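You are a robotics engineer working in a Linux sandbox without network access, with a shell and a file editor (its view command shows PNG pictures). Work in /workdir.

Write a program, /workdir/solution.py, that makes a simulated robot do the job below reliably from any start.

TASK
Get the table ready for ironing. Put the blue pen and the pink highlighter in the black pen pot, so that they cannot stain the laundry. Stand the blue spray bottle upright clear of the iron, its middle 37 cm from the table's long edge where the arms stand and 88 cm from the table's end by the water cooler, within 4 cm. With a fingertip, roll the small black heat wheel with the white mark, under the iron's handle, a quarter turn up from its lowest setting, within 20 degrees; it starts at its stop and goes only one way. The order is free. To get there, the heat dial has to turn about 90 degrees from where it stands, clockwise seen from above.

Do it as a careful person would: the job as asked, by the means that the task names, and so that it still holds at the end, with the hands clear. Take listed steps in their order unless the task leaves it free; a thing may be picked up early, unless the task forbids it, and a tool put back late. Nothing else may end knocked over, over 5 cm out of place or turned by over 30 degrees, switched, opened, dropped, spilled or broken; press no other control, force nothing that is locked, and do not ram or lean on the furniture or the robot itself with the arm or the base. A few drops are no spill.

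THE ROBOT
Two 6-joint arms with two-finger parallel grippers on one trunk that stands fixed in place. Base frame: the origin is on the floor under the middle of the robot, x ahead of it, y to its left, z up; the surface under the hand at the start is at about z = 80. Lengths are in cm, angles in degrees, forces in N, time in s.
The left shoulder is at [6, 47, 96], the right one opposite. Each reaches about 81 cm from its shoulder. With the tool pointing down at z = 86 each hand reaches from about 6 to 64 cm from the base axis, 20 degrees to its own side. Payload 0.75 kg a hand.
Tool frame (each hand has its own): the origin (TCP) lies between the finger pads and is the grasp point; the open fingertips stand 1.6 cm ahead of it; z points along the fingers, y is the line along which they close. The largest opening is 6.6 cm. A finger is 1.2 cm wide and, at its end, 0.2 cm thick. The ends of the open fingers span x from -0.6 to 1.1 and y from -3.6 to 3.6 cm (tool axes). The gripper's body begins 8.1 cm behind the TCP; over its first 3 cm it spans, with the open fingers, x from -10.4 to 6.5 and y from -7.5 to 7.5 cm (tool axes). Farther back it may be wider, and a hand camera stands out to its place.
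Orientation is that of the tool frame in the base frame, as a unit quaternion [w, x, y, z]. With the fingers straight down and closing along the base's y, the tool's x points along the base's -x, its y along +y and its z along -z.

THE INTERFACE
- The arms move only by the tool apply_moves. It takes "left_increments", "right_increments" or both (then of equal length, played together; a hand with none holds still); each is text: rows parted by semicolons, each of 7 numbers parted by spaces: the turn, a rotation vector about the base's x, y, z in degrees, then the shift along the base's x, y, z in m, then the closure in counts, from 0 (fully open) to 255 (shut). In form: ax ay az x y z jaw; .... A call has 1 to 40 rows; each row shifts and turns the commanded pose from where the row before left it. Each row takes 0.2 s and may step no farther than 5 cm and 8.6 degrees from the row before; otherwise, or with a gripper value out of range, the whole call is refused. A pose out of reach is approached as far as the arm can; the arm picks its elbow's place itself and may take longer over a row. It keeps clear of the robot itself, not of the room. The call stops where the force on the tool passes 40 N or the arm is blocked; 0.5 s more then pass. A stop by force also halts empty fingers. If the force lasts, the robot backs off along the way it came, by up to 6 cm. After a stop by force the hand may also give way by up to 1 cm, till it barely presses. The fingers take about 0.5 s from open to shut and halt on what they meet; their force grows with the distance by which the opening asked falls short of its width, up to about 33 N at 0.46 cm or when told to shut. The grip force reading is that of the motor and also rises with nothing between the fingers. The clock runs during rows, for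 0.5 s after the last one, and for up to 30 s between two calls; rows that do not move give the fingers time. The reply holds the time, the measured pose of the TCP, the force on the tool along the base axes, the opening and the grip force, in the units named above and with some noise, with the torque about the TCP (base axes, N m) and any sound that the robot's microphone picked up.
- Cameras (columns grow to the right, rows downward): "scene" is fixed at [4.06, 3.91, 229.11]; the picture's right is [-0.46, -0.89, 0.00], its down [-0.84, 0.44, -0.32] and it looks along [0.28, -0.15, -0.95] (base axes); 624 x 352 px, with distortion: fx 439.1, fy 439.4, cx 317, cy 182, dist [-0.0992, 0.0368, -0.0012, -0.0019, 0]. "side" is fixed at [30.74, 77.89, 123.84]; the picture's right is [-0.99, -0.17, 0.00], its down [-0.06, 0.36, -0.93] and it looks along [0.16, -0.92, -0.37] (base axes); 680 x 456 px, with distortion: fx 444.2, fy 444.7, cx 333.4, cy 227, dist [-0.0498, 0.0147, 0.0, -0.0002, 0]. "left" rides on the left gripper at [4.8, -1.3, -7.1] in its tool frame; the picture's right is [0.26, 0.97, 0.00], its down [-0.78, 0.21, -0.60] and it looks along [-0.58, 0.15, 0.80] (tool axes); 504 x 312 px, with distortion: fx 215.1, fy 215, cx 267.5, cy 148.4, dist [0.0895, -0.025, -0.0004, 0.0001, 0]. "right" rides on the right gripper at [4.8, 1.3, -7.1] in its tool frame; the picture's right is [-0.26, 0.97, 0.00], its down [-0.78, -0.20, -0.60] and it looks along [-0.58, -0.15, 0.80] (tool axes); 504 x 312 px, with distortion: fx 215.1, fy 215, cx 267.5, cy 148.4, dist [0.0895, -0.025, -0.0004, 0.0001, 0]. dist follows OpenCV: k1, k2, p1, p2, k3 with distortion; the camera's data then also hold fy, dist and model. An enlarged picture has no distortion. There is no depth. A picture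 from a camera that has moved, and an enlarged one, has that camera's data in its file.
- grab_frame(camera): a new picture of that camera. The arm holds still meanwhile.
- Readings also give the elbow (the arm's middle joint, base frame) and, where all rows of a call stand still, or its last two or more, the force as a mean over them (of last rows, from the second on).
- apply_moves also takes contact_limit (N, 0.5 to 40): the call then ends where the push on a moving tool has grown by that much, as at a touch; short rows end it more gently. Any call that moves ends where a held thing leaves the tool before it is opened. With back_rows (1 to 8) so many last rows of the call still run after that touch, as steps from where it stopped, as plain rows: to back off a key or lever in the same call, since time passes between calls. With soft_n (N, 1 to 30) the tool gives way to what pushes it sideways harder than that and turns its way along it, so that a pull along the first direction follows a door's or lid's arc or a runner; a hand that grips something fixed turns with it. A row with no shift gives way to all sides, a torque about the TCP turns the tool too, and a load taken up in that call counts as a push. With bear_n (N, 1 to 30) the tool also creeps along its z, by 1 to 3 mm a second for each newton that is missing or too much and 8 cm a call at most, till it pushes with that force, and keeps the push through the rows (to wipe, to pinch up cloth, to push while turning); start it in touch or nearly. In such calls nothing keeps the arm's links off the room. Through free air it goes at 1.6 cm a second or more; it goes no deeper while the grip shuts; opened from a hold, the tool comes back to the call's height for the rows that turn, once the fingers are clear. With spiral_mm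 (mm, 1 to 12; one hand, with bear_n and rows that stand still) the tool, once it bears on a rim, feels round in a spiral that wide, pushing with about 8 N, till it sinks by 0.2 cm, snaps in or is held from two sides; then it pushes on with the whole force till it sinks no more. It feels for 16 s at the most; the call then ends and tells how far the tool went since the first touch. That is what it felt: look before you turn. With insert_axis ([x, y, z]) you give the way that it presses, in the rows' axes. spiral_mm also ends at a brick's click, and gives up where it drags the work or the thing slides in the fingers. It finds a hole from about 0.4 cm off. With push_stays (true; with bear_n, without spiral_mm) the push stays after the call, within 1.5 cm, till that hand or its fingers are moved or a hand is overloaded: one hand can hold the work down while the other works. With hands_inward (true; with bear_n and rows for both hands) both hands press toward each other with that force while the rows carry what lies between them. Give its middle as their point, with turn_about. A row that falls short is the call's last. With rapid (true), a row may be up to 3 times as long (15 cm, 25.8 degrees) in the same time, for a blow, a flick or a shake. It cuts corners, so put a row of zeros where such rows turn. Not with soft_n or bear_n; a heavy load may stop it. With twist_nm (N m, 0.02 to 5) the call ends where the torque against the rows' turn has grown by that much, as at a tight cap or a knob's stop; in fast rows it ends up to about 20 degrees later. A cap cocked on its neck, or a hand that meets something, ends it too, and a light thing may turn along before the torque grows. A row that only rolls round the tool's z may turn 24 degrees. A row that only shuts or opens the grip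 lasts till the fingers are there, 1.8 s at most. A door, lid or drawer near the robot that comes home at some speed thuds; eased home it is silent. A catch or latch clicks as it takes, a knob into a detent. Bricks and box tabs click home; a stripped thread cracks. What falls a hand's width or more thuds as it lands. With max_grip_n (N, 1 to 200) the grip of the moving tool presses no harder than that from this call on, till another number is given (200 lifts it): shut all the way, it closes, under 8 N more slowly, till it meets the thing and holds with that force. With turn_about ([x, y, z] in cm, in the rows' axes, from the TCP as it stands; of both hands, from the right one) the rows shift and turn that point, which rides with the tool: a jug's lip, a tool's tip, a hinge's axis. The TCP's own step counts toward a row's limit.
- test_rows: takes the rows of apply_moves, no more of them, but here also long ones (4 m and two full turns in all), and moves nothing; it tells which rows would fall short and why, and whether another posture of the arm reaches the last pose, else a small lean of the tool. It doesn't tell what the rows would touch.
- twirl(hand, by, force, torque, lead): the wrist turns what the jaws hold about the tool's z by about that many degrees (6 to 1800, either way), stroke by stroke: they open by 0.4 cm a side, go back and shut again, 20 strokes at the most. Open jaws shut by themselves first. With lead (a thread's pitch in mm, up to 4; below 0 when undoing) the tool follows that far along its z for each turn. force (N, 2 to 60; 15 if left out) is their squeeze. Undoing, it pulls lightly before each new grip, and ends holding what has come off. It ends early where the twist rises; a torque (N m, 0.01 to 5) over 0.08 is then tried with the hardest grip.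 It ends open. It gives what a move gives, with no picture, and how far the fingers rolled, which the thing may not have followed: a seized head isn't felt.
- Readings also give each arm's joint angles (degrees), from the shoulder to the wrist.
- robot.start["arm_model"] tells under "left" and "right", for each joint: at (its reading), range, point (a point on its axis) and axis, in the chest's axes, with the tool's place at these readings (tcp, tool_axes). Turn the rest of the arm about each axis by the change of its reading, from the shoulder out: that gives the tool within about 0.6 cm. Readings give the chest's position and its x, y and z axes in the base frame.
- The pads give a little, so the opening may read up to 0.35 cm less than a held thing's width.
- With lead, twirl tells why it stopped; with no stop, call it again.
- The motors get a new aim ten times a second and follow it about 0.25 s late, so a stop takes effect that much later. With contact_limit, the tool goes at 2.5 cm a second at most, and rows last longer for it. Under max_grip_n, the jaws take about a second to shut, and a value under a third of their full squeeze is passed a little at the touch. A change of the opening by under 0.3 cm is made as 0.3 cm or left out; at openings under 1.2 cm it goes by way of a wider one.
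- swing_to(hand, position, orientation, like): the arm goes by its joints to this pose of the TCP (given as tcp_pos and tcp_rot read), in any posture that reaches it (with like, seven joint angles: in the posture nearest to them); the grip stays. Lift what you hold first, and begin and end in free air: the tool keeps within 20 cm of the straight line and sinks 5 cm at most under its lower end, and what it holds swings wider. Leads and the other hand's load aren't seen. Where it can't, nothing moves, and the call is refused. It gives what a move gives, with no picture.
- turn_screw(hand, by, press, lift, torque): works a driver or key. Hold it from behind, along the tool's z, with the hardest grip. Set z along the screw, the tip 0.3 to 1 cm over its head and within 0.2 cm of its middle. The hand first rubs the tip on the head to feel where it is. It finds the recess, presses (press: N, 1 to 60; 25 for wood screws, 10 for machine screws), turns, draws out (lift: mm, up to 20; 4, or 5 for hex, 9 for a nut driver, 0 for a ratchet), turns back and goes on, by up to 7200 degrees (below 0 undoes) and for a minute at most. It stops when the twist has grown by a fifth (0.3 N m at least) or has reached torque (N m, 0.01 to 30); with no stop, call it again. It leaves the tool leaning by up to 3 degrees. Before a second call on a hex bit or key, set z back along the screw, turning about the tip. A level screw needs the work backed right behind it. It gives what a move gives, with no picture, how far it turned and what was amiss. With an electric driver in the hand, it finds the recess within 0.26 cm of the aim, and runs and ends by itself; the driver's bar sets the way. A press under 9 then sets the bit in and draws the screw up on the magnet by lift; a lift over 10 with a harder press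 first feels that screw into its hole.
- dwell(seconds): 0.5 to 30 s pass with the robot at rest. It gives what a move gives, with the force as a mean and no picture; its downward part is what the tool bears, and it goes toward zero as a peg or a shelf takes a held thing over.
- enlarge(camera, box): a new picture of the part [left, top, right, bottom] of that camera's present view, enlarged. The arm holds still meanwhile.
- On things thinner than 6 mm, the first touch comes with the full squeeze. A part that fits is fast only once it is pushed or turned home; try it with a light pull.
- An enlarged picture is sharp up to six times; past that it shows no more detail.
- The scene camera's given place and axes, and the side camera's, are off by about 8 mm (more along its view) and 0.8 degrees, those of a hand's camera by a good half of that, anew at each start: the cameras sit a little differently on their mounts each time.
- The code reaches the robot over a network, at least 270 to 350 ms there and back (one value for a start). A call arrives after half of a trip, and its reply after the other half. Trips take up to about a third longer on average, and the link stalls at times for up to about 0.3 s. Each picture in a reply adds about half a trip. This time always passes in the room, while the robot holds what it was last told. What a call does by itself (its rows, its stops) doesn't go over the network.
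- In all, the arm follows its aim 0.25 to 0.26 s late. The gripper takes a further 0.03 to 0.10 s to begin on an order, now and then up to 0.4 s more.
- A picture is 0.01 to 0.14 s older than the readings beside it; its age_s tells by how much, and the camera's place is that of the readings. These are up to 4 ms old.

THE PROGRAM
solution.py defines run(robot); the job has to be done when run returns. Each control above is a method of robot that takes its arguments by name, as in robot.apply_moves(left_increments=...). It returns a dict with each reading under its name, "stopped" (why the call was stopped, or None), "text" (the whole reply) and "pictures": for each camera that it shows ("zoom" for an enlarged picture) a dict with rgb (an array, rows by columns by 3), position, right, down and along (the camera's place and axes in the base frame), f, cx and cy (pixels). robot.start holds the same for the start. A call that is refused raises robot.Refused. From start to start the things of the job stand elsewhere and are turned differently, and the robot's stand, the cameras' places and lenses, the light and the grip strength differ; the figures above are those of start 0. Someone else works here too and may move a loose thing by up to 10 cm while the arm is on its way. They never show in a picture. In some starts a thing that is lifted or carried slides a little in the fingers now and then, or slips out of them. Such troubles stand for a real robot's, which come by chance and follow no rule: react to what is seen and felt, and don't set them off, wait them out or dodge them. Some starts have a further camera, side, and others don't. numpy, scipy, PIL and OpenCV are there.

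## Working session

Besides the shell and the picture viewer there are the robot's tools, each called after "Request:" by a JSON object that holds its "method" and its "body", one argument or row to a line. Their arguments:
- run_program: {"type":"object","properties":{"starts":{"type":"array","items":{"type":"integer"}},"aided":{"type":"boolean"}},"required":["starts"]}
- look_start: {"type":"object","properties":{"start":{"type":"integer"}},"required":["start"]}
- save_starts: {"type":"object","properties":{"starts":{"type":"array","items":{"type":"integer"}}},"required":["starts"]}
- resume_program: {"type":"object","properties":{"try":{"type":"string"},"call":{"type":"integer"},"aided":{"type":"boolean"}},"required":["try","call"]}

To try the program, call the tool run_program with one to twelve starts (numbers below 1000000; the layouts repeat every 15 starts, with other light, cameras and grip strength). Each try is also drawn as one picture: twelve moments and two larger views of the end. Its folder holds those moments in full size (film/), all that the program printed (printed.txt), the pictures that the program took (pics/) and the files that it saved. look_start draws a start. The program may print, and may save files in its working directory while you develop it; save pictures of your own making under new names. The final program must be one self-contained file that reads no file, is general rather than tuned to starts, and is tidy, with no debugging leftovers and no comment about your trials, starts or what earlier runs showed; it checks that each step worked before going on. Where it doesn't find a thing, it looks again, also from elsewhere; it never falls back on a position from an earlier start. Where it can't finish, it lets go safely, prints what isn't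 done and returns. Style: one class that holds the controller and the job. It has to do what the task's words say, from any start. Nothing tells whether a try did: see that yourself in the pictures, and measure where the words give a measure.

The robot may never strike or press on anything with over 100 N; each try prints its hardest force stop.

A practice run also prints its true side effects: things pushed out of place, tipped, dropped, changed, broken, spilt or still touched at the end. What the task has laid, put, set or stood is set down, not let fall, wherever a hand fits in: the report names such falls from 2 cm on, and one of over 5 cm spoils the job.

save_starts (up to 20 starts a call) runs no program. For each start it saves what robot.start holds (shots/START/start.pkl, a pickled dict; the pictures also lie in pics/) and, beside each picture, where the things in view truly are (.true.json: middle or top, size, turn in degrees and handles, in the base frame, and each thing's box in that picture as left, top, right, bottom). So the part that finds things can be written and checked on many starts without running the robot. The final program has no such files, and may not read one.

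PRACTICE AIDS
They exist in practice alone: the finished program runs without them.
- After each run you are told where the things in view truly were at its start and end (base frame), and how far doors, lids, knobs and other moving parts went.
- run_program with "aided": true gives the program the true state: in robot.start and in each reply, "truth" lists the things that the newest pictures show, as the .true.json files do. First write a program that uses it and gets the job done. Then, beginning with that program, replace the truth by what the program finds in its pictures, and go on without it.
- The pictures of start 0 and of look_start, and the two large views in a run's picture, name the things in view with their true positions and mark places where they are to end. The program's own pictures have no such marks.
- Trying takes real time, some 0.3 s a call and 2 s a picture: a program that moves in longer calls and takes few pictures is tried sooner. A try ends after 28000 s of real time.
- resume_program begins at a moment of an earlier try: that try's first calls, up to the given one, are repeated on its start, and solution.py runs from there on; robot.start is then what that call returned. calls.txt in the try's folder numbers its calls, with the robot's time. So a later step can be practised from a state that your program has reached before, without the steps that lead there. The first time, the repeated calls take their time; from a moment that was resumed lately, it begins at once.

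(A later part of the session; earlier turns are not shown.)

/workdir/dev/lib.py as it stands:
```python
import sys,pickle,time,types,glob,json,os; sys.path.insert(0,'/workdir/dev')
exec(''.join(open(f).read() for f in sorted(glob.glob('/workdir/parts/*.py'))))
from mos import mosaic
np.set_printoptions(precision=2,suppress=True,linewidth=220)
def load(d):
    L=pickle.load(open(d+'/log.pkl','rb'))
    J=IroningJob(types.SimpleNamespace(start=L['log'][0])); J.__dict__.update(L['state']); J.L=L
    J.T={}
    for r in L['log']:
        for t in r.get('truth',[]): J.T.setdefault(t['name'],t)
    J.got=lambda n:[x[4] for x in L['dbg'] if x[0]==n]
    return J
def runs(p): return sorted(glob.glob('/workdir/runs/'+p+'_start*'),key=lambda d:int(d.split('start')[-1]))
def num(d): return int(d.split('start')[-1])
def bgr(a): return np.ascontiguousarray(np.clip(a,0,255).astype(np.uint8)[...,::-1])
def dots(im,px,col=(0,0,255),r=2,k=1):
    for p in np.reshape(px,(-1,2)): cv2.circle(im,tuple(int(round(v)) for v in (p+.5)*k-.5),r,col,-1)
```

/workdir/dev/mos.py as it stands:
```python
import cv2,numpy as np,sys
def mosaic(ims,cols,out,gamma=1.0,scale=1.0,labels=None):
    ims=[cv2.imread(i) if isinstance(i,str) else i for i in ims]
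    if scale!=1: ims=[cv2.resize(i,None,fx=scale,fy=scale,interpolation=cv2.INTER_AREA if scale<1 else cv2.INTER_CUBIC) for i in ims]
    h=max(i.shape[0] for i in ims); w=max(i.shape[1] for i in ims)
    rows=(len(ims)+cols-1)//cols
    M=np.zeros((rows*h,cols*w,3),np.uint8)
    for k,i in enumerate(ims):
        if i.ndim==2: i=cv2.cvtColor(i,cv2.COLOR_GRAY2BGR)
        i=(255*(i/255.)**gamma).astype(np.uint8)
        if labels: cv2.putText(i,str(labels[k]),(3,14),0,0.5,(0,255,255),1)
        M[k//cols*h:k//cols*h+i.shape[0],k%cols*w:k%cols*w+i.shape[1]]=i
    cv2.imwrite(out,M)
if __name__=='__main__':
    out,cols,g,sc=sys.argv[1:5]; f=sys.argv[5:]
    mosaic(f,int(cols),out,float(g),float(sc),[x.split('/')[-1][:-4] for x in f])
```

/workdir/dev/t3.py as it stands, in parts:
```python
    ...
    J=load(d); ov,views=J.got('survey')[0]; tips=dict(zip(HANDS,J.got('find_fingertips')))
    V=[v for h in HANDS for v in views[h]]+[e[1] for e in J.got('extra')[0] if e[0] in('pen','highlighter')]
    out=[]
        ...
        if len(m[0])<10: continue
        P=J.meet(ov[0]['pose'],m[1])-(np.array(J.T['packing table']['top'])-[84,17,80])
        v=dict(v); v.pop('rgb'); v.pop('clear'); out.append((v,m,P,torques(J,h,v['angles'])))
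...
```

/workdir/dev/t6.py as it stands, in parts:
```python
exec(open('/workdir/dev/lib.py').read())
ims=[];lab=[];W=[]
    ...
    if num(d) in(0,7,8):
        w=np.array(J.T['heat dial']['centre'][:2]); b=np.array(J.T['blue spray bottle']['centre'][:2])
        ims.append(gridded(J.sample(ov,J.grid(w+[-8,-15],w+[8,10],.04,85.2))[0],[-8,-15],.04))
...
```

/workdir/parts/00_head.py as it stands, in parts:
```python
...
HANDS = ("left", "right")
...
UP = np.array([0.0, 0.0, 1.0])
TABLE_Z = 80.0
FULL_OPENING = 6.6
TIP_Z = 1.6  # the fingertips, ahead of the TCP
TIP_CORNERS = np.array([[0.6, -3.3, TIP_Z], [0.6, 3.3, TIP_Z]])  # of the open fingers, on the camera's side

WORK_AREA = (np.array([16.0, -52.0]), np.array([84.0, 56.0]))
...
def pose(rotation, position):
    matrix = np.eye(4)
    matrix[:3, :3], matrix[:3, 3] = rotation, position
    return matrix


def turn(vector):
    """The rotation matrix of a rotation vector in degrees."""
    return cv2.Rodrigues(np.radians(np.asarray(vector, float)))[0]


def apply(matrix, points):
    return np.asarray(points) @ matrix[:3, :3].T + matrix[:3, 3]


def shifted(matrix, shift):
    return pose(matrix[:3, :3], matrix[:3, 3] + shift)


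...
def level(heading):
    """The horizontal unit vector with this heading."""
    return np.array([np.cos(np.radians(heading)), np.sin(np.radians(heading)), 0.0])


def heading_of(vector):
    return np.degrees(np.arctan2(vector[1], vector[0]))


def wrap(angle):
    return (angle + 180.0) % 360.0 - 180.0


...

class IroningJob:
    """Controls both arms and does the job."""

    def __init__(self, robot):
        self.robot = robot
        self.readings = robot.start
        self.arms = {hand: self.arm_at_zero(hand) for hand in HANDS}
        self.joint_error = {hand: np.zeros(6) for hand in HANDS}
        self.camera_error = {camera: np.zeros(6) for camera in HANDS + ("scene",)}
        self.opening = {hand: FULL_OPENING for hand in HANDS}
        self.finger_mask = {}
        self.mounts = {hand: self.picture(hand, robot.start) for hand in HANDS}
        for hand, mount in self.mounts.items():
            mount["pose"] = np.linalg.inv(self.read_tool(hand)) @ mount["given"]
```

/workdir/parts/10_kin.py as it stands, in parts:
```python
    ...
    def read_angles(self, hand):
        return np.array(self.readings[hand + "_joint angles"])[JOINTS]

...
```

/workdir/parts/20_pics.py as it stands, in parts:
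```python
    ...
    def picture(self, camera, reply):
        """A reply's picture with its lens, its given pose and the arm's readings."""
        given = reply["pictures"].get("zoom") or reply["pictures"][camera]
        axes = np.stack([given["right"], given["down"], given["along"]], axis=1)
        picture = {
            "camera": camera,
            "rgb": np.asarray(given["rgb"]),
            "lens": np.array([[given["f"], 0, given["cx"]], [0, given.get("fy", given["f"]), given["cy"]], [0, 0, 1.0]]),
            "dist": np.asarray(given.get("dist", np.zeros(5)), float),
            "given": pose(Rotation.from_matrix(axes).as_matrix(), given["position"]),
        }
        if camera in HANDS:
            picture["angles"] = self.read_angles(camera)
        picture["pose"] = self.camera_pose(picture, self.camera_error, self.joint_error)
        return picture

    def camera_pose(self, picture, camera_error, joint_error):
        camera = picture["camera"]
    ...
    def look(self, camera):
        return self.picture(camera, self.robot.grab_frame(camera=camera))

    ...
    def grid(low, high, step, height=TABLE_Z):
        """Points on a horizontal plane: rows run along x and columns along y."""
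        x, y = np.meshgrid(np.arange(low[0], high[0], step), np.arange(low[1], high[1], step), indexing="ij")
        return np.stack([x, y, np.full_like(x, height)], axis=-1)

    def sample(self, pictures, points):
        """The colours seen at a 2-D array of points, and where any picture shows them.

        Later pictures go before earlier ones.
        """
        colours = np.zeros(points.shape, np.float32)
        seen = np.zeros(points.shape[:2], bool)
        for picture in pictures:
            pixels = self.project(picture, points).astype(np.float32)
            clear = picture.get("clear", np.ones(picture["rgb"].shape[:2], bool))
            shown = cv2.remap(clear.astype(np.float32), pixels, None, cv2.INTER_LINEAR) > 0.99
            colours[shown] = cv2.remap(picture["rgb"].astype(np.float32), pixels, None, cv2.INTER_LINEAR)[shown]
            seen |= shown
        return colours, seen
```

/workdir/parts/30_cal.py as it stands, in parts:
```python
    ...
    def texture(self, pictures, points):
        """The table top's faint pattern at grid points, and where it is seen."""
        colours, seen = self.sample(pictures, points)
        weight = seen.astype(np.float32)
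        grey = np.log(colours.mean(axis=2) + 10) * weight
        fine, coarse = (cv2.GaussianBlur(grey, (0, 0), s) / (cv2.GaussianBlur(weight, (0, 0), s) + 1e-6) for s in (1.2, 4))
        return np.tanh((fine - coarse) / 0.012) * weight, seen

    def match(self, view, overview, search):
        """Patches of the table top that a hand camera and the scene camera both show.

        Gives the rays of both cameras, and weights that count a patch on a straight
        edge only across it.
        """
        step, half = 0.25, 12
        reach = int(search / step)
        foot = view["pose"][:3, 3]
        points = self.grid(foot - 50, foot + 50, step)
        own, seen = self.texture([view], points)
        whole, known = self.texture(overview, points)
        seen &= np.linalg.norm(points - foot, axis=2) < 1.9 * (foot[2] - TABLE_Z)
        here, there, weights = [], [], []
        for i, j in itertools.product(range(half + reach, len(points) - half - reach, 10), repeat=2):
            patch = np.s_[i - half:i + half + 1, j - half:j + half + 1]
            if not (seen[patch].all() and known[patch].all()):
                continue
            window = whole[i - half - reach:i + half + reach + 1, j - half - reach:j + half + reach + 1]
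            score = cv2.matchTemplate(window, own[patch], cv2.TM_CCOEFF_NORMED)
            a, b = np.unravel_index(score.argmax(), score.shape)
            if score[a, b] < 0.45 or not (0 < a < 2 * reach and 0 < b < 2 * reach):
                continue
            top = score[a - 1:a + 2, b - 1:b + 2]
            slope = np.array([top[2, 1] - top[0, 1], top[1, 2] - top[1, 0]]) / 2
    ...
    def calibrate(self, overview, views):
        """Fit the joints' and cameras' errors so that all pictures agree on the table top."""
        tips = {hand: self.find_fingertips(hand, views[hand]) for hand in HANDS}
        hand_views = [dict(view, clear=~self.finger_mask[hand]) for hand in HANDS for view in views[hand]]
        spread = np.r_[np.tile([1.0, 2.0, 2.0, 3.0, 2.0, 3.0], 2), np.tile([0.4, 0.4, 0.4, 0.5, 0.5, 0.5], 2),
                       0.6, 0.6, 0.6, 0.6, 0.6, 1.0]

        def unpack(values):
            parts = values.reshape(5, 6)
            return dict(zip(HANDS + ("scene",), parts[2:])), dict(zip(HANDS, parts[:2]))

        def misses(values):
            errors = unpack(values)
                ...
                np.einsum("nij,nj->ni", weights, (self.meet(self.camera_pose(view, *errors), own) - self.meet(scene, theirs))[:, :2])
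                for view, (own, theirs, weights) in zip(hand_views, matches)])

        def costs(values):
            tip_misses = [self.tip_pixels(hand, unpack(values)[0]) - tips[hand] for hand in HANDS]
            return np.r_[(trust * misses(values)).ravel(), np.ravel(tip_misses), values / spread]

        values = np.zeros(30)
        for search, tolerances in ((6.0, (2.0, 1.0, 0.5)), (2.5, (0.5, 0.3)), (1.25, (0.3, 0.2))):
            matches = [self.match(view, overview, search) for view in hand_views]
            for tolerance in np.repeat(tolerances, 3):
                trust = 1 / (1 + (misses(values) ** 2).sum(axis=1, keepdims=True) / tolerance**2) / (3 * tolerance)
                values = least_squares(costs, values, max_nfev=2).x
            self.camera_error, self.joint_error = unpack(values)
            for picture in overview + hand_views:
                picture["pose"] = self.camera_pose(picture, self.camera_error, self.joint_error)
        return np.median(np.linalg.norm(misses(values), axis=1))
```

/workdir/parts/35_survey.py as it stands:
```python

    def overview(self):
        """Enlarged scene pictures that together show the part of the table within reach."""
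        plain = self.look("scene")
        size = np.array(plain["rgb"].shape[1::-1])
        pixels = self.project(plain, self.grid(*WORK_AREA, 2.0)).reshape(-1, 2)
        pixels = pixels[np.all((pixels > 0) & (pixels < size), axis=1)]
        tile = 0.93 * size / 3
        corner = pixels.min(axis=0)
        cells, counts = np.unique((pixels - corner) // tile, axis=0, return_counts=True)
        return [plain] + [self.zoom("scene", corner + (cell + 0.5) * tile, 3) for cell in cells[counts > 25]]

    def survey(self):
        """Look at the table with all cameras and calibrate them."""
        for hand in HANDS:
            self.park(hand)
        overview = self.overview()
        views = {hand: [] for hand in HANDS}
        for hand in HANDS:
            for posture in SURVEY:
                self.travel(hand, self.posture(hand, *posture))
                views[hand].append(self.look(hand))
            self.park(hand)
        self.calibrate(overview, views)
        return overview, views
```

View /workdir/v/a.png

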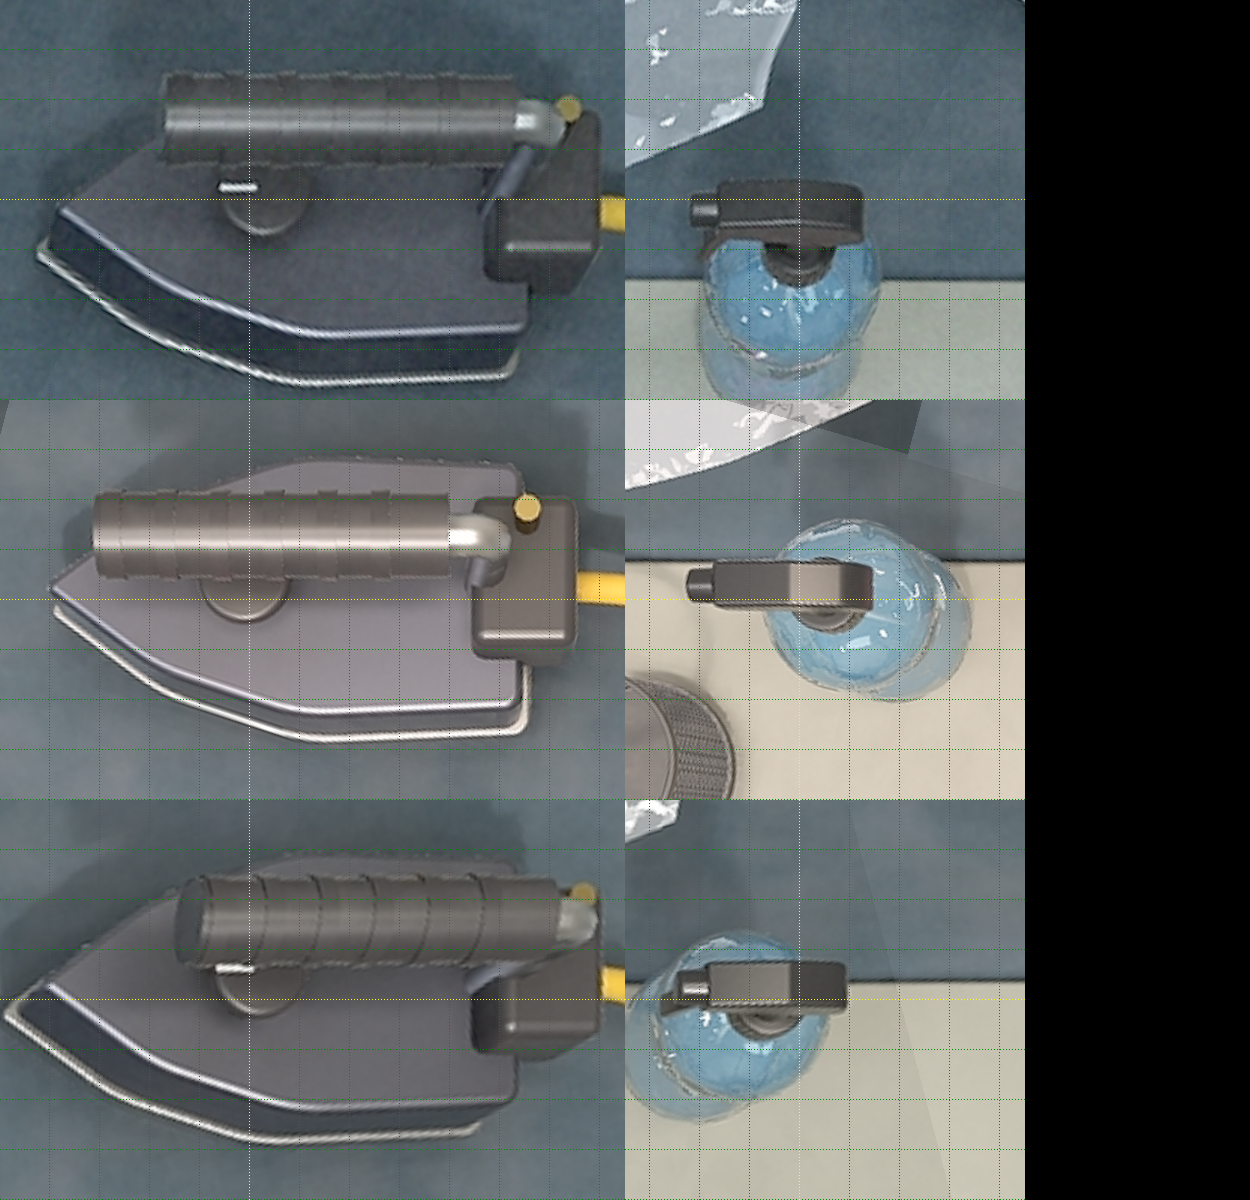

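View /workdir/v/b.png

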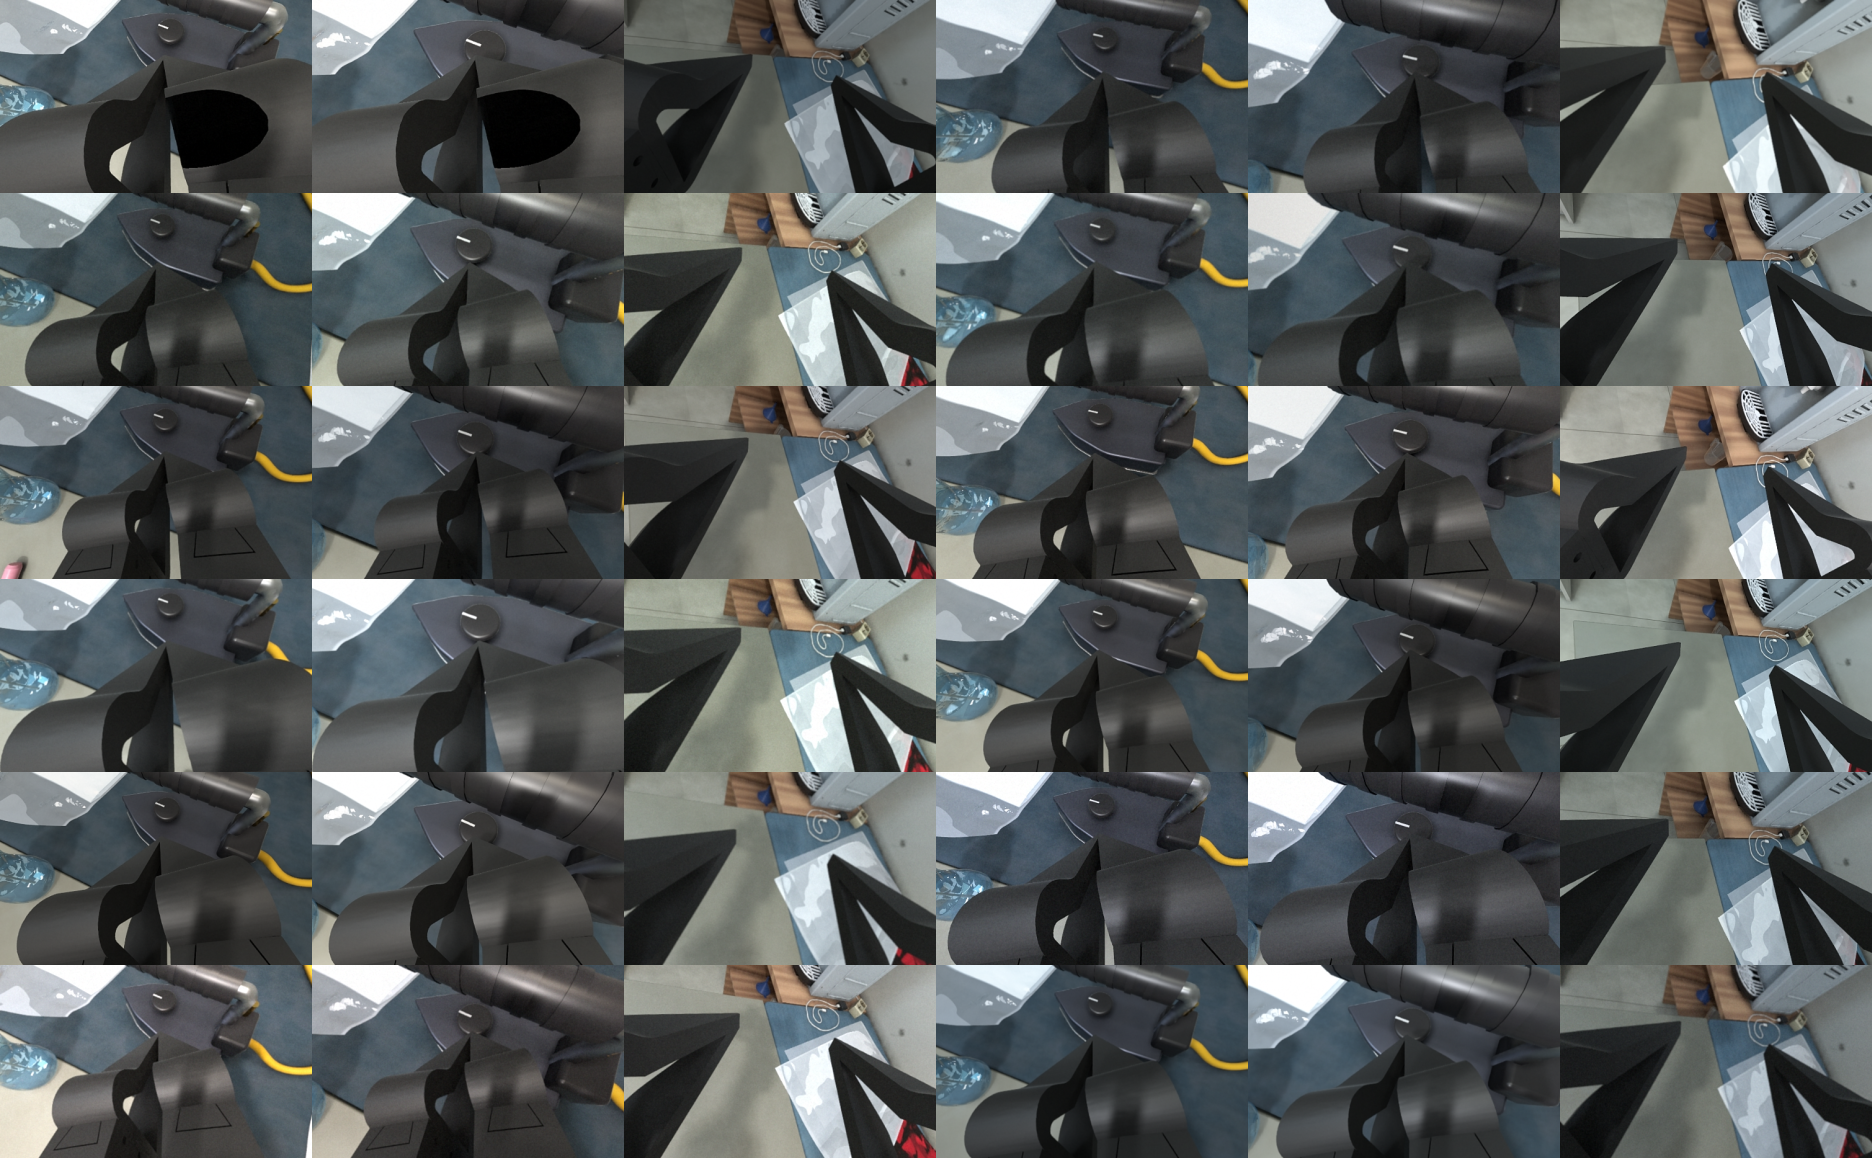

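```bash
cd /workdir; python - <<'E'
p='parts/00_head.py'; s=open(p).read()
s=s.replace("[[0.6, -3.3, TIP_Z], [0.6, 3.3, TIP_Z]]","[[0.85, -3.3, TIP_Z], [0.85, 3.3, TIP_Z]]")
s=s.replace('''

class IroningJob:''','''

def box(x, y, z):
    """The corners of a box with these ranges."""
    return np.array(list(itertools.product(x, y, z)), float)


def drum(*rings):
    """Points round an upright axis, on rings given as (radius, height)."""
    return np.array([radius * level(heading) + height * UP for radius, height in rings for heading in range(0, 360, 15)])


def rod(start, end, radius, height):
    """Points round the ends of a cylinder that lies along x."""
    return drum((radius, start), (radius, end))[:, ::-1] + height * UP


def tints(colours):
    """How surely, from 0 to 1, each balanced colour is of each kind."""
    r, g, b = np.moveaxis(np.log(colours + 0.03), -1, 0)
    red, blue, light = r - g, b - g, (r + g + b) / 3

    def surely(*margins):
        return np.clip(0.5 + np.min(margins, axis=0) / 0.1, 0, 1).astype(np.float32)

    return {
        "pink": surely(red - 0.16, blue + 0.02, light + 0.45),
        "ink": surely(blue - 0.42, 0.05 - red, b + 0.8),
        "aqua": surely(-red - 0.14, blue - 0.04, 0.5 - blue, b + 0.15),
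        "black": surely(-light - 0.3, red + 0.13, 0.3 - red, 0.35 - blue, blue + 0.3),
        "white": surely(light - 0.15, 0.16 - abs(red)),
        "yellow": surely(-blue - 0.5, light + 0.6),
        "wood": surely(red - 0.14, -blue - 0.08),
        "grey": surely(0.09 - abs(red), 0.08 - abs(blue), light + 0.45, 0.18 - light),
        "pad": surely(-red - 0.13, 0.42 - blue, -b - 0.15),
    }


# Each thing's convex parts by colour, with their weights in a match. A thing's frame stands on
# the table; x points to the pen's tip, the highlighter's white end, the nozzle or the iron's tip.
POT_RADIUS, POT_HEIGHT, POT_FLOOR = 4.0, 9.8, 0.5
IRON_SOLE = np.array([[x, side * y, z] for x, y in ((8.1, 0), (4, 3), (-2, 5.1), (-10.8, 5))
                      for side in (-1, 1) for z in (1.2, 5.2)])
SHAPES = {
    "pen": [("ink", 0.75, [rod(-6.6, 2.0, 0.5, 0.5)]), ("black", 0.25, [rod(2.0, 5.7, 0.5, 0.5)])],
    "highlighter": [("pink", 0.9, [rod(-6.1, 5.1, 0.85, 0.85)]), ("white", 0.1, [rod(5.1, 6.1, 0.75, 0.85)])],
    "pot": [("black", 1.0, [drum((3.9, 0), (POT_RADIUS, POT_HEIGHT))])],
    "bottle": [("aqua", 0.5, [drum((3.7, 1), (3.7, 4), (2.7, 7)), drum((2.7, 7), (3.5, 10), (3.1, 11.8), (1.6, 13.4))]),
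               ("black", 0.5, [box((-2.6, 3.3), (-0.9, 0.9), (16.3, 17.9)), rod(3.3, 4.6, 0.65, 17.2),
                               drum((1.5, 13.4), (1.5, 15))])],
    "iron": [("black", 0.85, [IRON_SOLE, box((-12.8, -8.8), (-3.1, 3.1), (5, 8.3)), rod(-8, 5.2, 1.6, 13.2)]),
             ("yellow", 0.15, [rod(-16.5, -13.5, 0.65, 6)])],
}


class IroningJob:''')
s=s.replace('''        self.finger_mask = {}
''','''        self.finger_mask = {}
        self.reference = None
''')
open(p,'w').write(s)

p='parts/20_pics.py'; s=open(p).read()
s=s.replace('''        return picture

    def camera_pose''','''        picture["gain"] = np.ones(3)
        if self.reference:
            picture["gain"] = self.gain(picture)
        return picture

    def gain(self, picture):
        """The factors that give a picture the reference's colours, with the table's grey at 1."""
        points = self.grid(*WORK_AREA, 0.7)
        (own, seen), (wanted, known) = self.sample([picture], points), self.sample([self.reference], points)
        both = seen & known
        if both.sum() < 200:
            return np.full(3, 1 / np.percentile(picture["rgb"], 75))
        both &= own.sum(axis=2) >= np.percentile(own.sum(axis=2)[both], 60)
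        return np.median(wanted[both] / (own[both] + 1), axis=0)

    def camera_pose''')
s=s.replace('''        if camera in HANDS:
            picture["angles"] = self.read_angles(camera)
''','''        if camera in HANDS:
            picture["angles"] = self.read_angles(camera)
        if camera in self.finger_mask and self.opening[camera] == FULL_OPENING:
            picture["clear"] = ~self.finger_mask[camera]
''')
s=s.replace('''            seen |= shown''','''            colours[shown] *= picture["gain"]
            seen |= shown''')
open(p,'w').write(s)

p='parts/30_cal.py'; s=open(p).read()
s=s.replace('''"""The table top's faint pattern at grid points, and where it is seen."""''','''"""The table top's faint pattern at grid points, where it is seen, and where it is bare."""''')
s=s.replace("np.log(colours.mean(axis=2) + 10)","np.log(colours.mean(axis=2) + 0.06)")
s=s.replace("        return np.tanh((fine - coarse) / 0.012) * weight, seen","""        kinds = tints(colours)
        bare = ndimage.binary_closing(kinds["grey"] + kinds["pad"] > 0.5, iterations=2)
        return np.tanh((fine - coarse) / 0.012) * weight, seen, bare""")
s=s.replace("def match(self, view, overview, search):","def match(self, view, overview, search, bareness):")
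s=s.replace("own, seen = self.texture","own, seen, _ = self.texture").replace("whole, known = self.texture","whole, known, bare = self.texture")
s=s.replace("            if not (seen[patch].all() and known[patch].all()):","            if not (seen[patch].all() and known[patch].all()) or bare[patch].mean() < bareness:")
s=s.replace("for search, tolerances in ((6.0, (2.0, 1.0, 0.5)), (2.5, (0.5, 0.3)), (1.25, (0.3, 0.2))):","for search, bareness, tolerances in ((6.0, 0, (2.0, 1.0, 0.5)), (2.5, 0, (0.5, 0.3)), (1.25, 0.9, (0.3, 0.15))):")
s=s.replace("self.match(view, overview, search)","self.match(view, overview, search, bareness)")
s=s.replace("[1.0, 2.0, 2.0, 3.0, 2.0, 3.0]","[0.9, 0.7, 0.9, 2.5, 1.5, 2.5]")
open(p,'w').write(s)

p='parts/35_survey.py'; s=open(p).read()
s=s.replace('''        overview = self.overview()
        views''','''        self.set_reference(self.look("scene"))
        overview = self.overview()
        views''')
s=s.replace('''    def survey(self):''','''    def set_reference(self, picture):
        """Take the commonest light colour before the robot as the table's grey."""
        colours, seen = self.sample([picture], self.grid((28, -40), (50, 40), 1.0))
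        self.reference = dict(picture, gain=picture["gain"] / np.median(colours[seen], axis=0))

    def survey(self):''')
s=s.replace("        self.calibrate(overview, views)\n","        self.calibrate(overview, views)\n        self.reference[\"pose\"] = overview[0][\"pose\"]\n")
open(p,'w').write(s)
E
cat > parts/40_find.py <<'E'

    # --------------------------------------------------------- finding things

    @staticmethod
    def outline(eye, solids, place, step, half):
        """The shadow that convex solids throw from the eye on the table, round their place."""
        shadow = np.zeros((2 * half + 1, 2 * half + 1), np.uint8)
        for solid in solids:
            rays = apply(place, solid) - eye
            cast = eye + rays * (TABLE_Z - eye[2]) / np.minimum(rays[:, 2:], -1.0)
            pixels = ((cast - place[:3, 3])[:, 1::-1] / step + half) * 16
            cv2.fillConvexPoly(shadow, cv2.convexHull(pixels.round().astype(np.int32)), 1, shift=4)
        return shadow.astype(np.float32)

    def fit_shape(self, name, pictures, centre, headings, reach, step):
        """Slide a thing's outline over the pictures; gives the best score, up to 1, and place."""
        eye = pictures[-1]["pose"][:3, 3]
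        corners = np.vstack([solid for _, _, solids in SHAPES[name] for solid in solids])
        growth = (eye[2] - TABLE_Z) / (eye[2] - TABLE_Z - corners[:, 2].max())
        size = np.linalg.norm(corners[:, :2], axis=1).max() * growth + np.linalg.norm((centre - eye)[:2]) * (growth - 1)
        half, slide = int((size + 1.5) / step), int(reach / step)
        span = (half + slide) * step
        colours, seen = self.sample(pictures, self.grid(centre - span, centre + span + step / 2, step))
        kinds = tints(colours)
        margin = cv2.getStructuringElement(cv2.MORPH_ELLIPSE, (2 * round(0.8 / step) + 1,) * 2)
        best = (-1.0, None)
        for heading in headings:
            place, score, hidden = pose(turn(heading * UP), centre), 0.0, 0.0
            for kind, weight, solids in reversed(SHAPES[name]):
                inside = self.outline(eye, solids, place, step, half)
                around = (cv2.dilate(inside, margin) - inside) * (1 - hidden)
                inside, hidden = inside * (1 - hidden), np.maximum(hidden, inside)
                template = inside / (inside.sum() + 1) - around / (around.sum() + 1)
                score = score + weight * cv2.matchTemplate((kinds[kind] - 0.5) * seen, template, cv2.TM_CCORR)
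            cell = np.unravel_index(score.argmax(), score.shape)
            if score[cell] > best[0]:
                best = (score[cell], shifted(place, np.r_[(np.array(cell) - slide) * step, 0]))
        return best

    def find(self, name, pictures, area=WORK_AREA):
        """The score and place of the best match for a thing within an area."""
        eye = pictures[-1]["pose"][:3, 3]
        kind, _, solids = SHAPES[name][0]
        points = self.grid(*area, 0.3, TABLE_Z + np.vstack(solids)[:, 2].mean())
        colours, seen = self.sample(pictures, points)
        shown = tints(colours)[kind] * seen
        blur = 3.0 + np.ptp(np.vstack(solids)[:, 1])
        blobs = ndimage.gaussian_filter(shown, blur) - ndimage.gaussian_filter(shown, 2 * blur)
        peaks = (blobs == ndimage.maximum_filter(blobs, 15)) & (blobs > 0.02)
        spots = points[peaks][np.argsort(-blobs[peaks])[:6]]
        headings = [0] if name == "pot" else range(0, 360, 8)
        fits = [self.fit_shape(name, pictures, np.r_[spot[:2], TABLE_Z], headings, 6.0, 0.25) for spot in spots]
        if not fits:
            return 0.0, None
        _, place = max(fits, key=lambda fit: fit[0])
        headings = [0] if name == "pot" else heading_of(place[:3, 0]) + np.arange(-7, 8)
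        return self.fit_shape(name, pictures, place[:3, 3], headings, 1.0, 0.08)
E
cat > dev/recal.py <<'E'
exec(open('/workdir/dev/lib.py').read())
for d in runs(sys.argv[1]):
    J=load(d); ov,views=J.got('survey')[0]; ex=J.got('extra')[0]
    allp=ov+[v for h in HANDS for v in views[h]]+[e[1] for e in ex]
    J.joint_error={h:np.zeros(6) for h in HANDS}; J.camera_error={c:np.zeros(6) for c in HANDS+('scene',)}
    for p in allp: p['pose']=J.camera_pose(p,J.camera_error,J.joint_error); p['gain']=np.ones(3)
    J.set_reference(ov[0])
    for p in allp[:-len(ex)]: p['gain']=J.gain(p)
    r=J.calibrate(ov,views); J.reference['pose']=ov[0]['pose']
    for p in allp: p['pose']=J.camera_pose(p,J.camera_error,J.joint_error)
    for e in ex:
        if e[0] in('pen','highlighter','end'): e[1]['clear']=~J.finger_mask[e[1]['camera']]
        e[1]['gain']=J.gain(e[1])
    print(num(d),'%.2f'%r,*J.joint_error.values(),J.camera_error['scene'])
    J.L['state']={k:v for k,v in J.__dict__.items() if k not in('robot','L','got','T')}; pickle.dump(J.L,open(d+'/log.pkl','wb'))
E
time python dev/recal.py 007
cat > dev/t7.py <<'E'
exec(open('/workdir/dev/lib.py').read())
N={'pen':'pen','highlighter':'highlighter','pot':'pen pot','bottle':'blue spray bottle','iron':'heat dial'}
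for d in runs('007'):
    J=load(d); ov,views=J.got('survey')[0]; ex=J.got('extra')[0]; out='%2d'%num(d); t=time.time(); F={}
    for n,tn in N.items():
        s,P=J.find(n,ov); F[n]=P; T=J.T[tn]; yaw={'bottle':90,'iron':90,'pot':0}.get(n,T.get('yaw'))
        out+=' | %s %.2f %5.1f %5.1f %4.0f'%(n[:3],s,*(P[:2,3]-T['centre'][:2]),wrap(heading_of(P[:3,0])-yaw))
    out+=' %.1fs'%(time.time()-t)
    for e in ex:
        if e[0] in N:
            c=F[e[0]][:2,3]; s,P=J.find(e[0],[e[1]],(c-16,c+16)); out+=' | %.2f'%s+('' if P is None else ' %4.1f %4.1f %2.0f'%(*(P[:2,3]-c),wrap(heading_of(P[:3,0])-heading_of(F[e[0]][:3,0]))))
    print(out)
E
python dev/t7.py
```

```text
0 0.13 [ 1.   -0.08 -0.14 -1.73 -0.77  1.31] [-0.14  0.1  -0.14  0.18  1.34  1.91] [-0.35  0.2   0.46  0.12  0.14  0.1 ]
1 0.11 [-0.13 -0.2  -0.07  0.31  0.41  0.28] [ 0.53 -0.1   0.08 -1.79  0.34 -3.26] [-0.81  0.52 -0.09  0.18  0.3  -0.18]
3 0.11 [ 0.77  0.27 -0.2  -3.67 -0.69  2.3 ] [ 0.78  0.19 -0.43 -1.23 -1.13  1.16] [ 0.87 -0.13  0.2  -0.07 -0.34 -0.59]
5 0.10 [-0.02 -0.09 -0.19  0.6  -1.09  2.3 ] [-0.61  0.05  0.02  1.19  0.87 -0.16] [ 0.39  0.36  1.03 -0.02 -0.22 -0.53]
6 0.11 [ 0.28 -0.03  0.16 -2.58  1.57 -0.01] [ 1.55 -0.03 -0.12 -3.52 -0.43 -3.75] [ 0.15 -0.04 -0.26  0.03 -0.18  0.94]
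7 0.14 [-1.42 -0.14 -0.29  4.47 -0.76 -4.46] [-1.17 -0.14 -0.35  4.44 -1.93 -0.57] [ 0.36  0.61 -0.3   0.34 -0.02 -0.33]
8 0.12 [-0.43  0.01 -0.14  0.79 -0.74  1.83] [ 0.36  0.1  -0.33 -1.   -1.7   1.54] [ 0.01  0.39  0.58  0.12 -0.04 -0.53]
9 0.11 [ 0.09  0.11 -0.32  0.18 -0.56  3.01] [-0.12 -0.16  0.02 -0.35  0.31  2.08] [ 0.47 -0.36  0.43 -0.04 -0.14  0.07]
10 0.10 [ 0.21 -0.18  0.15  0.24  0.87 -1.69] [-0.5   0.04 -0.02  0.51  1.51 -0.76] [ 0.37  0.73 -0.22  0.18 -0.06  0.11]
11 0.11 [-0.14 -0.08  0.21 -0.29  1.53 -0.45] [-0.77  0.09 -0.01  2.96  1.02  0.52] [-0.08  0.54 -0.51  0.51  0.32  0.45]
12 0.11 [-0.2   0.01 -0.16  0.2  -0.02 -5.1 ] [ 0.6  -0.1  -0.3  -1.6  -0.2   0.89] [0.07 0.54 0.5  0.35 0.   0.38]
14 0.11 [ 0.42  0.05 -0.11 -1.02 -0.89  0.42] [ 0.36  0.02 -0.23 -1.34  0.88 -0.1 ] [-0.06 -0.26  0.46 -0.11  0.07 -0.1 ]
 0 | pen 0.72  -0.3  -0.3    0 | hig 0.89  -0.3  -0.1 -180 | pot 0.78  -0.3  -0.2    0 | bot 0.66  -0.3   0.0   -1 | iro 0.63   0.2  -0.6   -5 3.7s | 0.67  0.1  0.3  1 | 0.66  0.3  0.2 -1
 1 | pen 0.68   0.1   0.1    0 | hig 0.86  -0.1  -0.1 -180 | pot 0.62   0.1   0.1    0 | bot 0.73  -0.0  -0.0   -1 | iro 0.56   0.2  -0.4   -2 4.3s | 0.52  0.0 -0.3  1 | 0.58  0.2 -0.6  0 | 0.88 -0.0 -0.2  0 | 0.87 -0.1 -0.1  0
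 3 | pen 0.71   0.1   0.6    0 | hig 0.90   0.7   0.2 -179 | pot 0.65   0.3  -0.0    0 | bot 0.71   0.3   0.2   -1 | iro 0.54   0.8   0.1   -2 3.8s | 0.56  0.3 -0.5 -2 | 0.54  0.3 -0.5 -2 | 0.89 -0.1 -0.0  0 | 0.90 -0.3 -0.1  0
 5 | pen 0.60   0.4  -0.1   -1 | hig 0.89  -0.0  -0.1 -180 | pot 0.75   0.1  -0.4    0 | bot 0.73  -0.2  -0.3   -1 | iro 0.59   0.5  -0.7   -5 3.6s | 0.69  0.0  0.3 -1 | 0.69  0.2  0.3  0 | 0.89 -0.1 -0.1  0 | 0.88 -0.3 -0.1 -1
 6 | pen 0.72  -0.1   0.1    1 | hig 0.89   0.0   0.1 -180 | pot 0.87  -0.1   0.2    0 | bot 0.67   0.0   0.4   -1 | iro 0.57   1.0  -0.2   -5 3.5s | 0.67  0.0 -0.0 -1 | 0.64  0.1  0.1  0 | 0.90  0.1 -0.1  0 | 0.89  0.0 -0.1  0
 7 | pen 0.59   0.6   0.3   -2 | hig 0.53   0.5   1.2    0 | pot 0.67   0.6   0.2    0 | bot 0.71   0.5   0.3    0 | iro 0.44   0.7  -0.0   -2 4.1s | 0.68  0.4 -0.1  1 | 0.69  0.3 -0.3  3 | 0.78 -0.1  0.2  0 | 0.72  0.0  0.1  0
 8 | pen 0.59   0.6  -0.0   -0 | hig 0.78  -0.1  -0.4   -0 | pot 0.76   0.6  -0.2    0 | bot 0.65   0.5   0.1    1 | iro 0.56   1.3  -0.9   -5 3.9s | 0.61  0.2 -0.2  0 | 0.63  0.2 -0.2  0 | 0.81 -0.1  0.1  0 | 0.83 -0.1  0.2  0
 9 | pen 0.62   0.7   0.2   -3 | hig 0.84   0.8  -0.7    0 | pot 0.62   0.3  -0.3    0 | bot 0.69   0.1  -0.4   -1 | iro 0.52   0.3  -0.7   -2 3.9s | 0.70 -0.3 -0.0  3 | 0.72 -0.1  0.1  2 | 0.83  0.3 -0.1 -1 | 0.90 -0.9  0.6 -180
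10 | pen 0.72  -0.3  -0.2    1 | hig 0.89  -0.5  -0.0  180 | pot 0.63  -0.3  -0.1    0 | bot 0.71  -0.4  -0.2   -2 | iro 0.64  -0.3  -0.6   -4 4.1s | 0.61  0.0 -0.0  0 | 0.66 -0.0 -0.1 -1 | 0.89 -0.0 -0.1  0 | 0.81  0.1 -0.1 -1
11 | pen 0.69  -0.3   0.3   -1 | hig 0.84  -0.6   1.0    0 | pot 0.77  -0.6   0.2    0 | bot 0.66  -0.4   0.3    1 | iro 0.62   0.4  -0.3   -7 3.7s | 0.72  0.3 -0.1  1 | 0.57  0.1 -0.0  1 | 0.82 -0.1  0.1  0 | 0.80 -0.1  0.1  0
12 | pen 0.70   0.1  -0.2    1 | hig 0.70  -0.6   0.2    0 | pot 0.75   0.1   0.0    0 | bot 0.74  -0.0   0.2   -1 | iro 0.54   0.8  -0.2   -4 3.3s | 0.55  0.1 -0.2  0 | 0.58  0.1 -0.2 -1 | 0.79 -0.1 -0.0  0 | 0.80  0.0 -0.1  0
14 | pen 0.73  -0.2   0.2    1 | hig 0.91  -0.0  -0.2 -180 | pot 0.75  -0.0  -0.1    0 | bot 0.71  -0.2  -0.0   -2 | iro 0.64   0.5  -0.4   -4 3.4s | 0.50  0.1 -0.5 -3 | 0.45  0.1 -0.5 -2 | 0.90 -0.1  0.1  0 | 0.90 -0.1  0.1  0
real	2m5.416s
user	2m35.305s
sys	0m2.350s
```

```bash
cd /workdir; python - <<'E'
p='parts/00_head.py'; s=open(p).read()
s=s.replace('"white": surely(light - 0.15, 0.16 - abs(red)),','"white": surely(b - 0.13, 0.16 - abs(red)),')
s=s.replace("for z in (1.2, 5.2)])","for z in (4.0, 5.2)])")
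open(p,'w').write(s)
E
cat > parts/45_table.py <<'E'

    def find_long_edge(self, pictures):
        """A frame on the table's near edge, with x across the table and y along it, or None."""
        points = self.grid((10, -50), (42, 50), 0.1, 0.0)[:, ::10]
        best = (0.0, None)
        for heading in np.arange(-6, 6.1, 0.25):
            frame = pose(turn(heading * UP), TABLE_Z * UP)
            colours, seen = self.sample(pictures, apply(frame, points))
            light = ndimage.gaussian_filter1d(np.log(colours.mean(axis=2) + 0.03), 1.0, axis=0)
            both = seen[4:] & seen[:-4]
            share = (np.tanh(np.abs(light[4:] - light[:-4]) / 0.1) * both).sum(axis=1) / (both.sum(axis=1) + 5)
            lines = np.flatnonzero((share > 0.4) & (share == ndimage.maximum_filter1d(share, 15)))
            if len(lines) and share[lines[-1]] + 0.2 * points[lines[-1], 0, 0] > best[0]:
                across = points[lines[-1] + 2, 0, 0]
                best = (share[lines[-1]] + 0.2 * points[lines[-1], 0, 0], frame @ pose(np.eye(3), [across, 0, 0]))
        return best[1]

    def find_end(self, picture, edge):
        """How far along its edge the table ends at the cooler's wooden stand, or None."""
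        points = self.grid((20, 70), (42, 150), 0.2, 0.0)
        colours, seen = self.sample([picture], apply(edge, points))
        wood = ndimage.binary_opening((tints(colours)["wood"] > 0.5) & seen, np.ones((3, 8)))
        first = wood.argmax(axis=1)
        ends = [points[row, column, 1] for row, column in enumerate(first) if column > 10 and seen[row, column - 10:column].all()]
        return np.median(ends) if len(ends) > 20 else None

    def find_mark(self, picture, centre, heading):
        """The wheel's middle and its mark's heading, given rough values of both, or None."""
        points = self.grid(centre - 4.5, centre + 4.5, 0.04, centre[2])
        colours, seen = self.sample([picture], points)
        light = np.log(colours.mean(axis=2) + 0.05) * seen
        ridge = cv2.morphologyEx(light, cv2.MORPH_TOPHAT, cv2.getStructuringElement(cv2.MORPH_ELLIPSE, (19, 19)))
        labels, count = ndimage.label((ridge > 0.45) & (ridge > 0.62 * ndimage.maximum_filter(ridge, 25)) & seen)
        best = (0.0, None)
        for label in range(1, count + 1):
            spots = points[labels == label]
            if len(spots) < 60:
                continue
            spreads, axes = np.linalg.eigh(np.cov(spots[:, :2].T))
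            width, length = np.sqrt(12 * spreads)
            found = heading + wrap(2 * (heading_of(axes[:, 1]) - heading)) / 2
            middle = spots.mean(axis=0) - MARK_RADIUS * level(found)
            score = ridge[labels == label].mean()
            if 0.9 < length < 1.8 and width < 0.5 and np.linalg.norm(middle - centre) < 2.5 and score > best[0]:
                best = (score, (middle, found))
        return best[1]
E
python - <<'E'
p='/workdir/parts/00_head.py'; s=open(p).read()
s=s.replace("IRON_SOLE =","WHEEL_HEIGHT, MARK_RADIUS = 6.5, 1.05\nIRON_SOLE =",1)
open(p,'w').write(s)
E
cat > dev/t8.py <<'E'
exec(open('/workdir/dev/lib.py').read())
ims=[]
for d in runs('007'):
    J=load(d); ov,views=J.got('survey')[0]; ex=J.got('extra')[0]; o=np.array(J.T['packing table']['top'])-[84,17,80]; t=time.time()
    E=J.find_long_edge(ov); ends=[J.find_end(e[1],E) for e in ex if e[0]=='end']
    g=apply(E,[37,ends[0]-88,0])
    out='%2d edge %.2f h %.2f ends %s goal err %s %.1fs'%(num(d),E[0,3]-o[0],heading_of(E[:3,0]),[None if e is None else round(e-o[1],1) for e in ends],g-o-[60,27,80],time.time()-t)
    s,I=J.find('iron',ov); w=np.array(J.T['heat dial']['handles'][0]); out+=' iron %.2f %s %.0f'%(s,I[:2,3]-w[:2],heading_of(I[:3,0]))
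    s,H=J.find('highlighter',ov); out+=' hl %.0f'%wrap(heading_of(H[:3,0])-J.T['highlighter']['yaw'])
    for e in ex:
        if e[0]=='wheel':
            m=J.find_mark(e[1],I[:3,3]+6.5*UP,heading_of(I[:3,0])); out+=' | '+('None' if m is None else '%s %.0f'%(m[0][:2]-w[:2],m[1]))
            if m and num(d)<6:
                c=m[0]; im=bgr(J.sample([e[1]],J.grid(c-3,c+3,.025,86.5))[0]*250); cv2.circle(im,(120,120),70,(0,0,255)); cv2.circle(im,(120,120),1,(0,0,255)); ims.append(im[::-1,::-1])
    print(out)
mosaic(ims,6,'v/a.png')
E
python dev/t8.py
```

```text
 0 edge 22.80 h 0.00 ends [np.float64(114.0), np.float64(113.4)] goal err [-0.2 -1.   0. ] 1.1s iron 0.66 [-0.28 -0.31] 87 hl -180 | [-0.11 -0.13] 90 | [-0.19 -0.12] 90 | [-0.23 -0.13] 90
 1 edge 23.20 h 0.00 ends [np.float64(115.4), np.float64(115.4)] goal err [0.2 0.4 0. ] 1.0s iron 0.50 [ 0.04 -0.4 ] 88 hl -180 | [0.51 0.16] 90 | [0.44 0.07] 89 | [0.4  0.13] 90
 3 edge 23.70 h 0.50 ends [np.float64(115.0), np.float64(114.8)] goal err [0.46 0.53 0.  ] 1.1s iron 0.49 [0.67 0.03] 88 hl -179 | [1.04 0.43] 90 | [1.03 0.38] 90 | [0.97 0.4 ] 90
 5 edge 23.30 h -0.25 ends [np.float64(115.0), np.float64(115.0)] goal err [ 0.4  -0.29  0.  ] 1.2s iron 0.53 [ 0.07 -0.52] 87 hl -180 | [ 0.2  -0.14] 89 | [ 0.15 -0.12] 90 | [ 0.13 -0.13] 90
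 6 edge 23.10 h 0.50 ends [np.float64(115.4), np.float64(115.6)] goal err [-0.14  0.97  0.  ] 0.8s iron 0.56 [ 1.07 -0.  ] 85 hl -180 | [0.55 0.57] 90 | [0.57 0.65] 91 | [0.54 0.59] 91
 7 edge 23.80 h 0.00 ends [np.float64(114.8), np.float64(115.2)] goal err [ 0.8 -0.2  0. ] 1.1s iron 0.39 [-11.15  78.6 ] 96 hl 0 | None | None | None
 8 edge 23.80 h 0.25 ends [np.float64(115.4), np.float64(115.4)] goal err [0.68 0.67 0.  ] 1.1s iron 0.56 [ 1.18 -0.69] 86 hl -0 | [1.18 0.11] 90 | [1.19 0.06] 91 | [1.13 0.07] 91
 9 edge 23.30 h 0.00 ends [np.float64(115.2), np.float64(115.2)] goal err [0.3 0.2 0. ] 1.1s iron 0.48 [-0.02 -0.56] 89 hl 0 | [ 0.5  -0.18] 90 | [ 0.48 -0.17] 90 | [ 0.44 -0.21] 90
10 edge 22.80 h -0.25 ends [np.float64(115.2), np.float64(115.4)] goal err [-0.06 -0.06  0.  ] 1.1s iron 0.62 [-0.62 -0.52] 88 hl 180 | [-0.34 -0.17] 90 | [-0.38 -0.14] 90 | [-0.38 -0.12] 90
11 edge 22.80 h 0.00 ends [np.float64(115.2), np.float64(115.4)] goal err [-0.2  0.2  0. ] 1.1s iron 0.62 [0.09 0.13] 85 hl 0 | [-0.11  0.21] 90 | [-0.13  0.12] 90 | [-0.13  0.23] 90
12 edge 23.40 h 0.25 ends [np.float64(114.8), np.float64(115.0)] goal err [0.26 0.06 0.  ] 1.0s iron 0.49 [ 0.75 -0.19] 87 hl 0 | [0.51 0.24] 90 | [0.52 0.21] 91 | [0.46 0.17] 91
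14 edge 23.10 h 0.00 ends [np.float64(115.4), np.float64(115.0)] goal err [0.1 0.4 0. ] 1.0s iron 0.59 [ 0.28 -0.37] 87 hl -180 | [ 0.24 -0.02] 91 | [ 0.2  -0.09] 91 | [ 0.18 -0.13] 90
```

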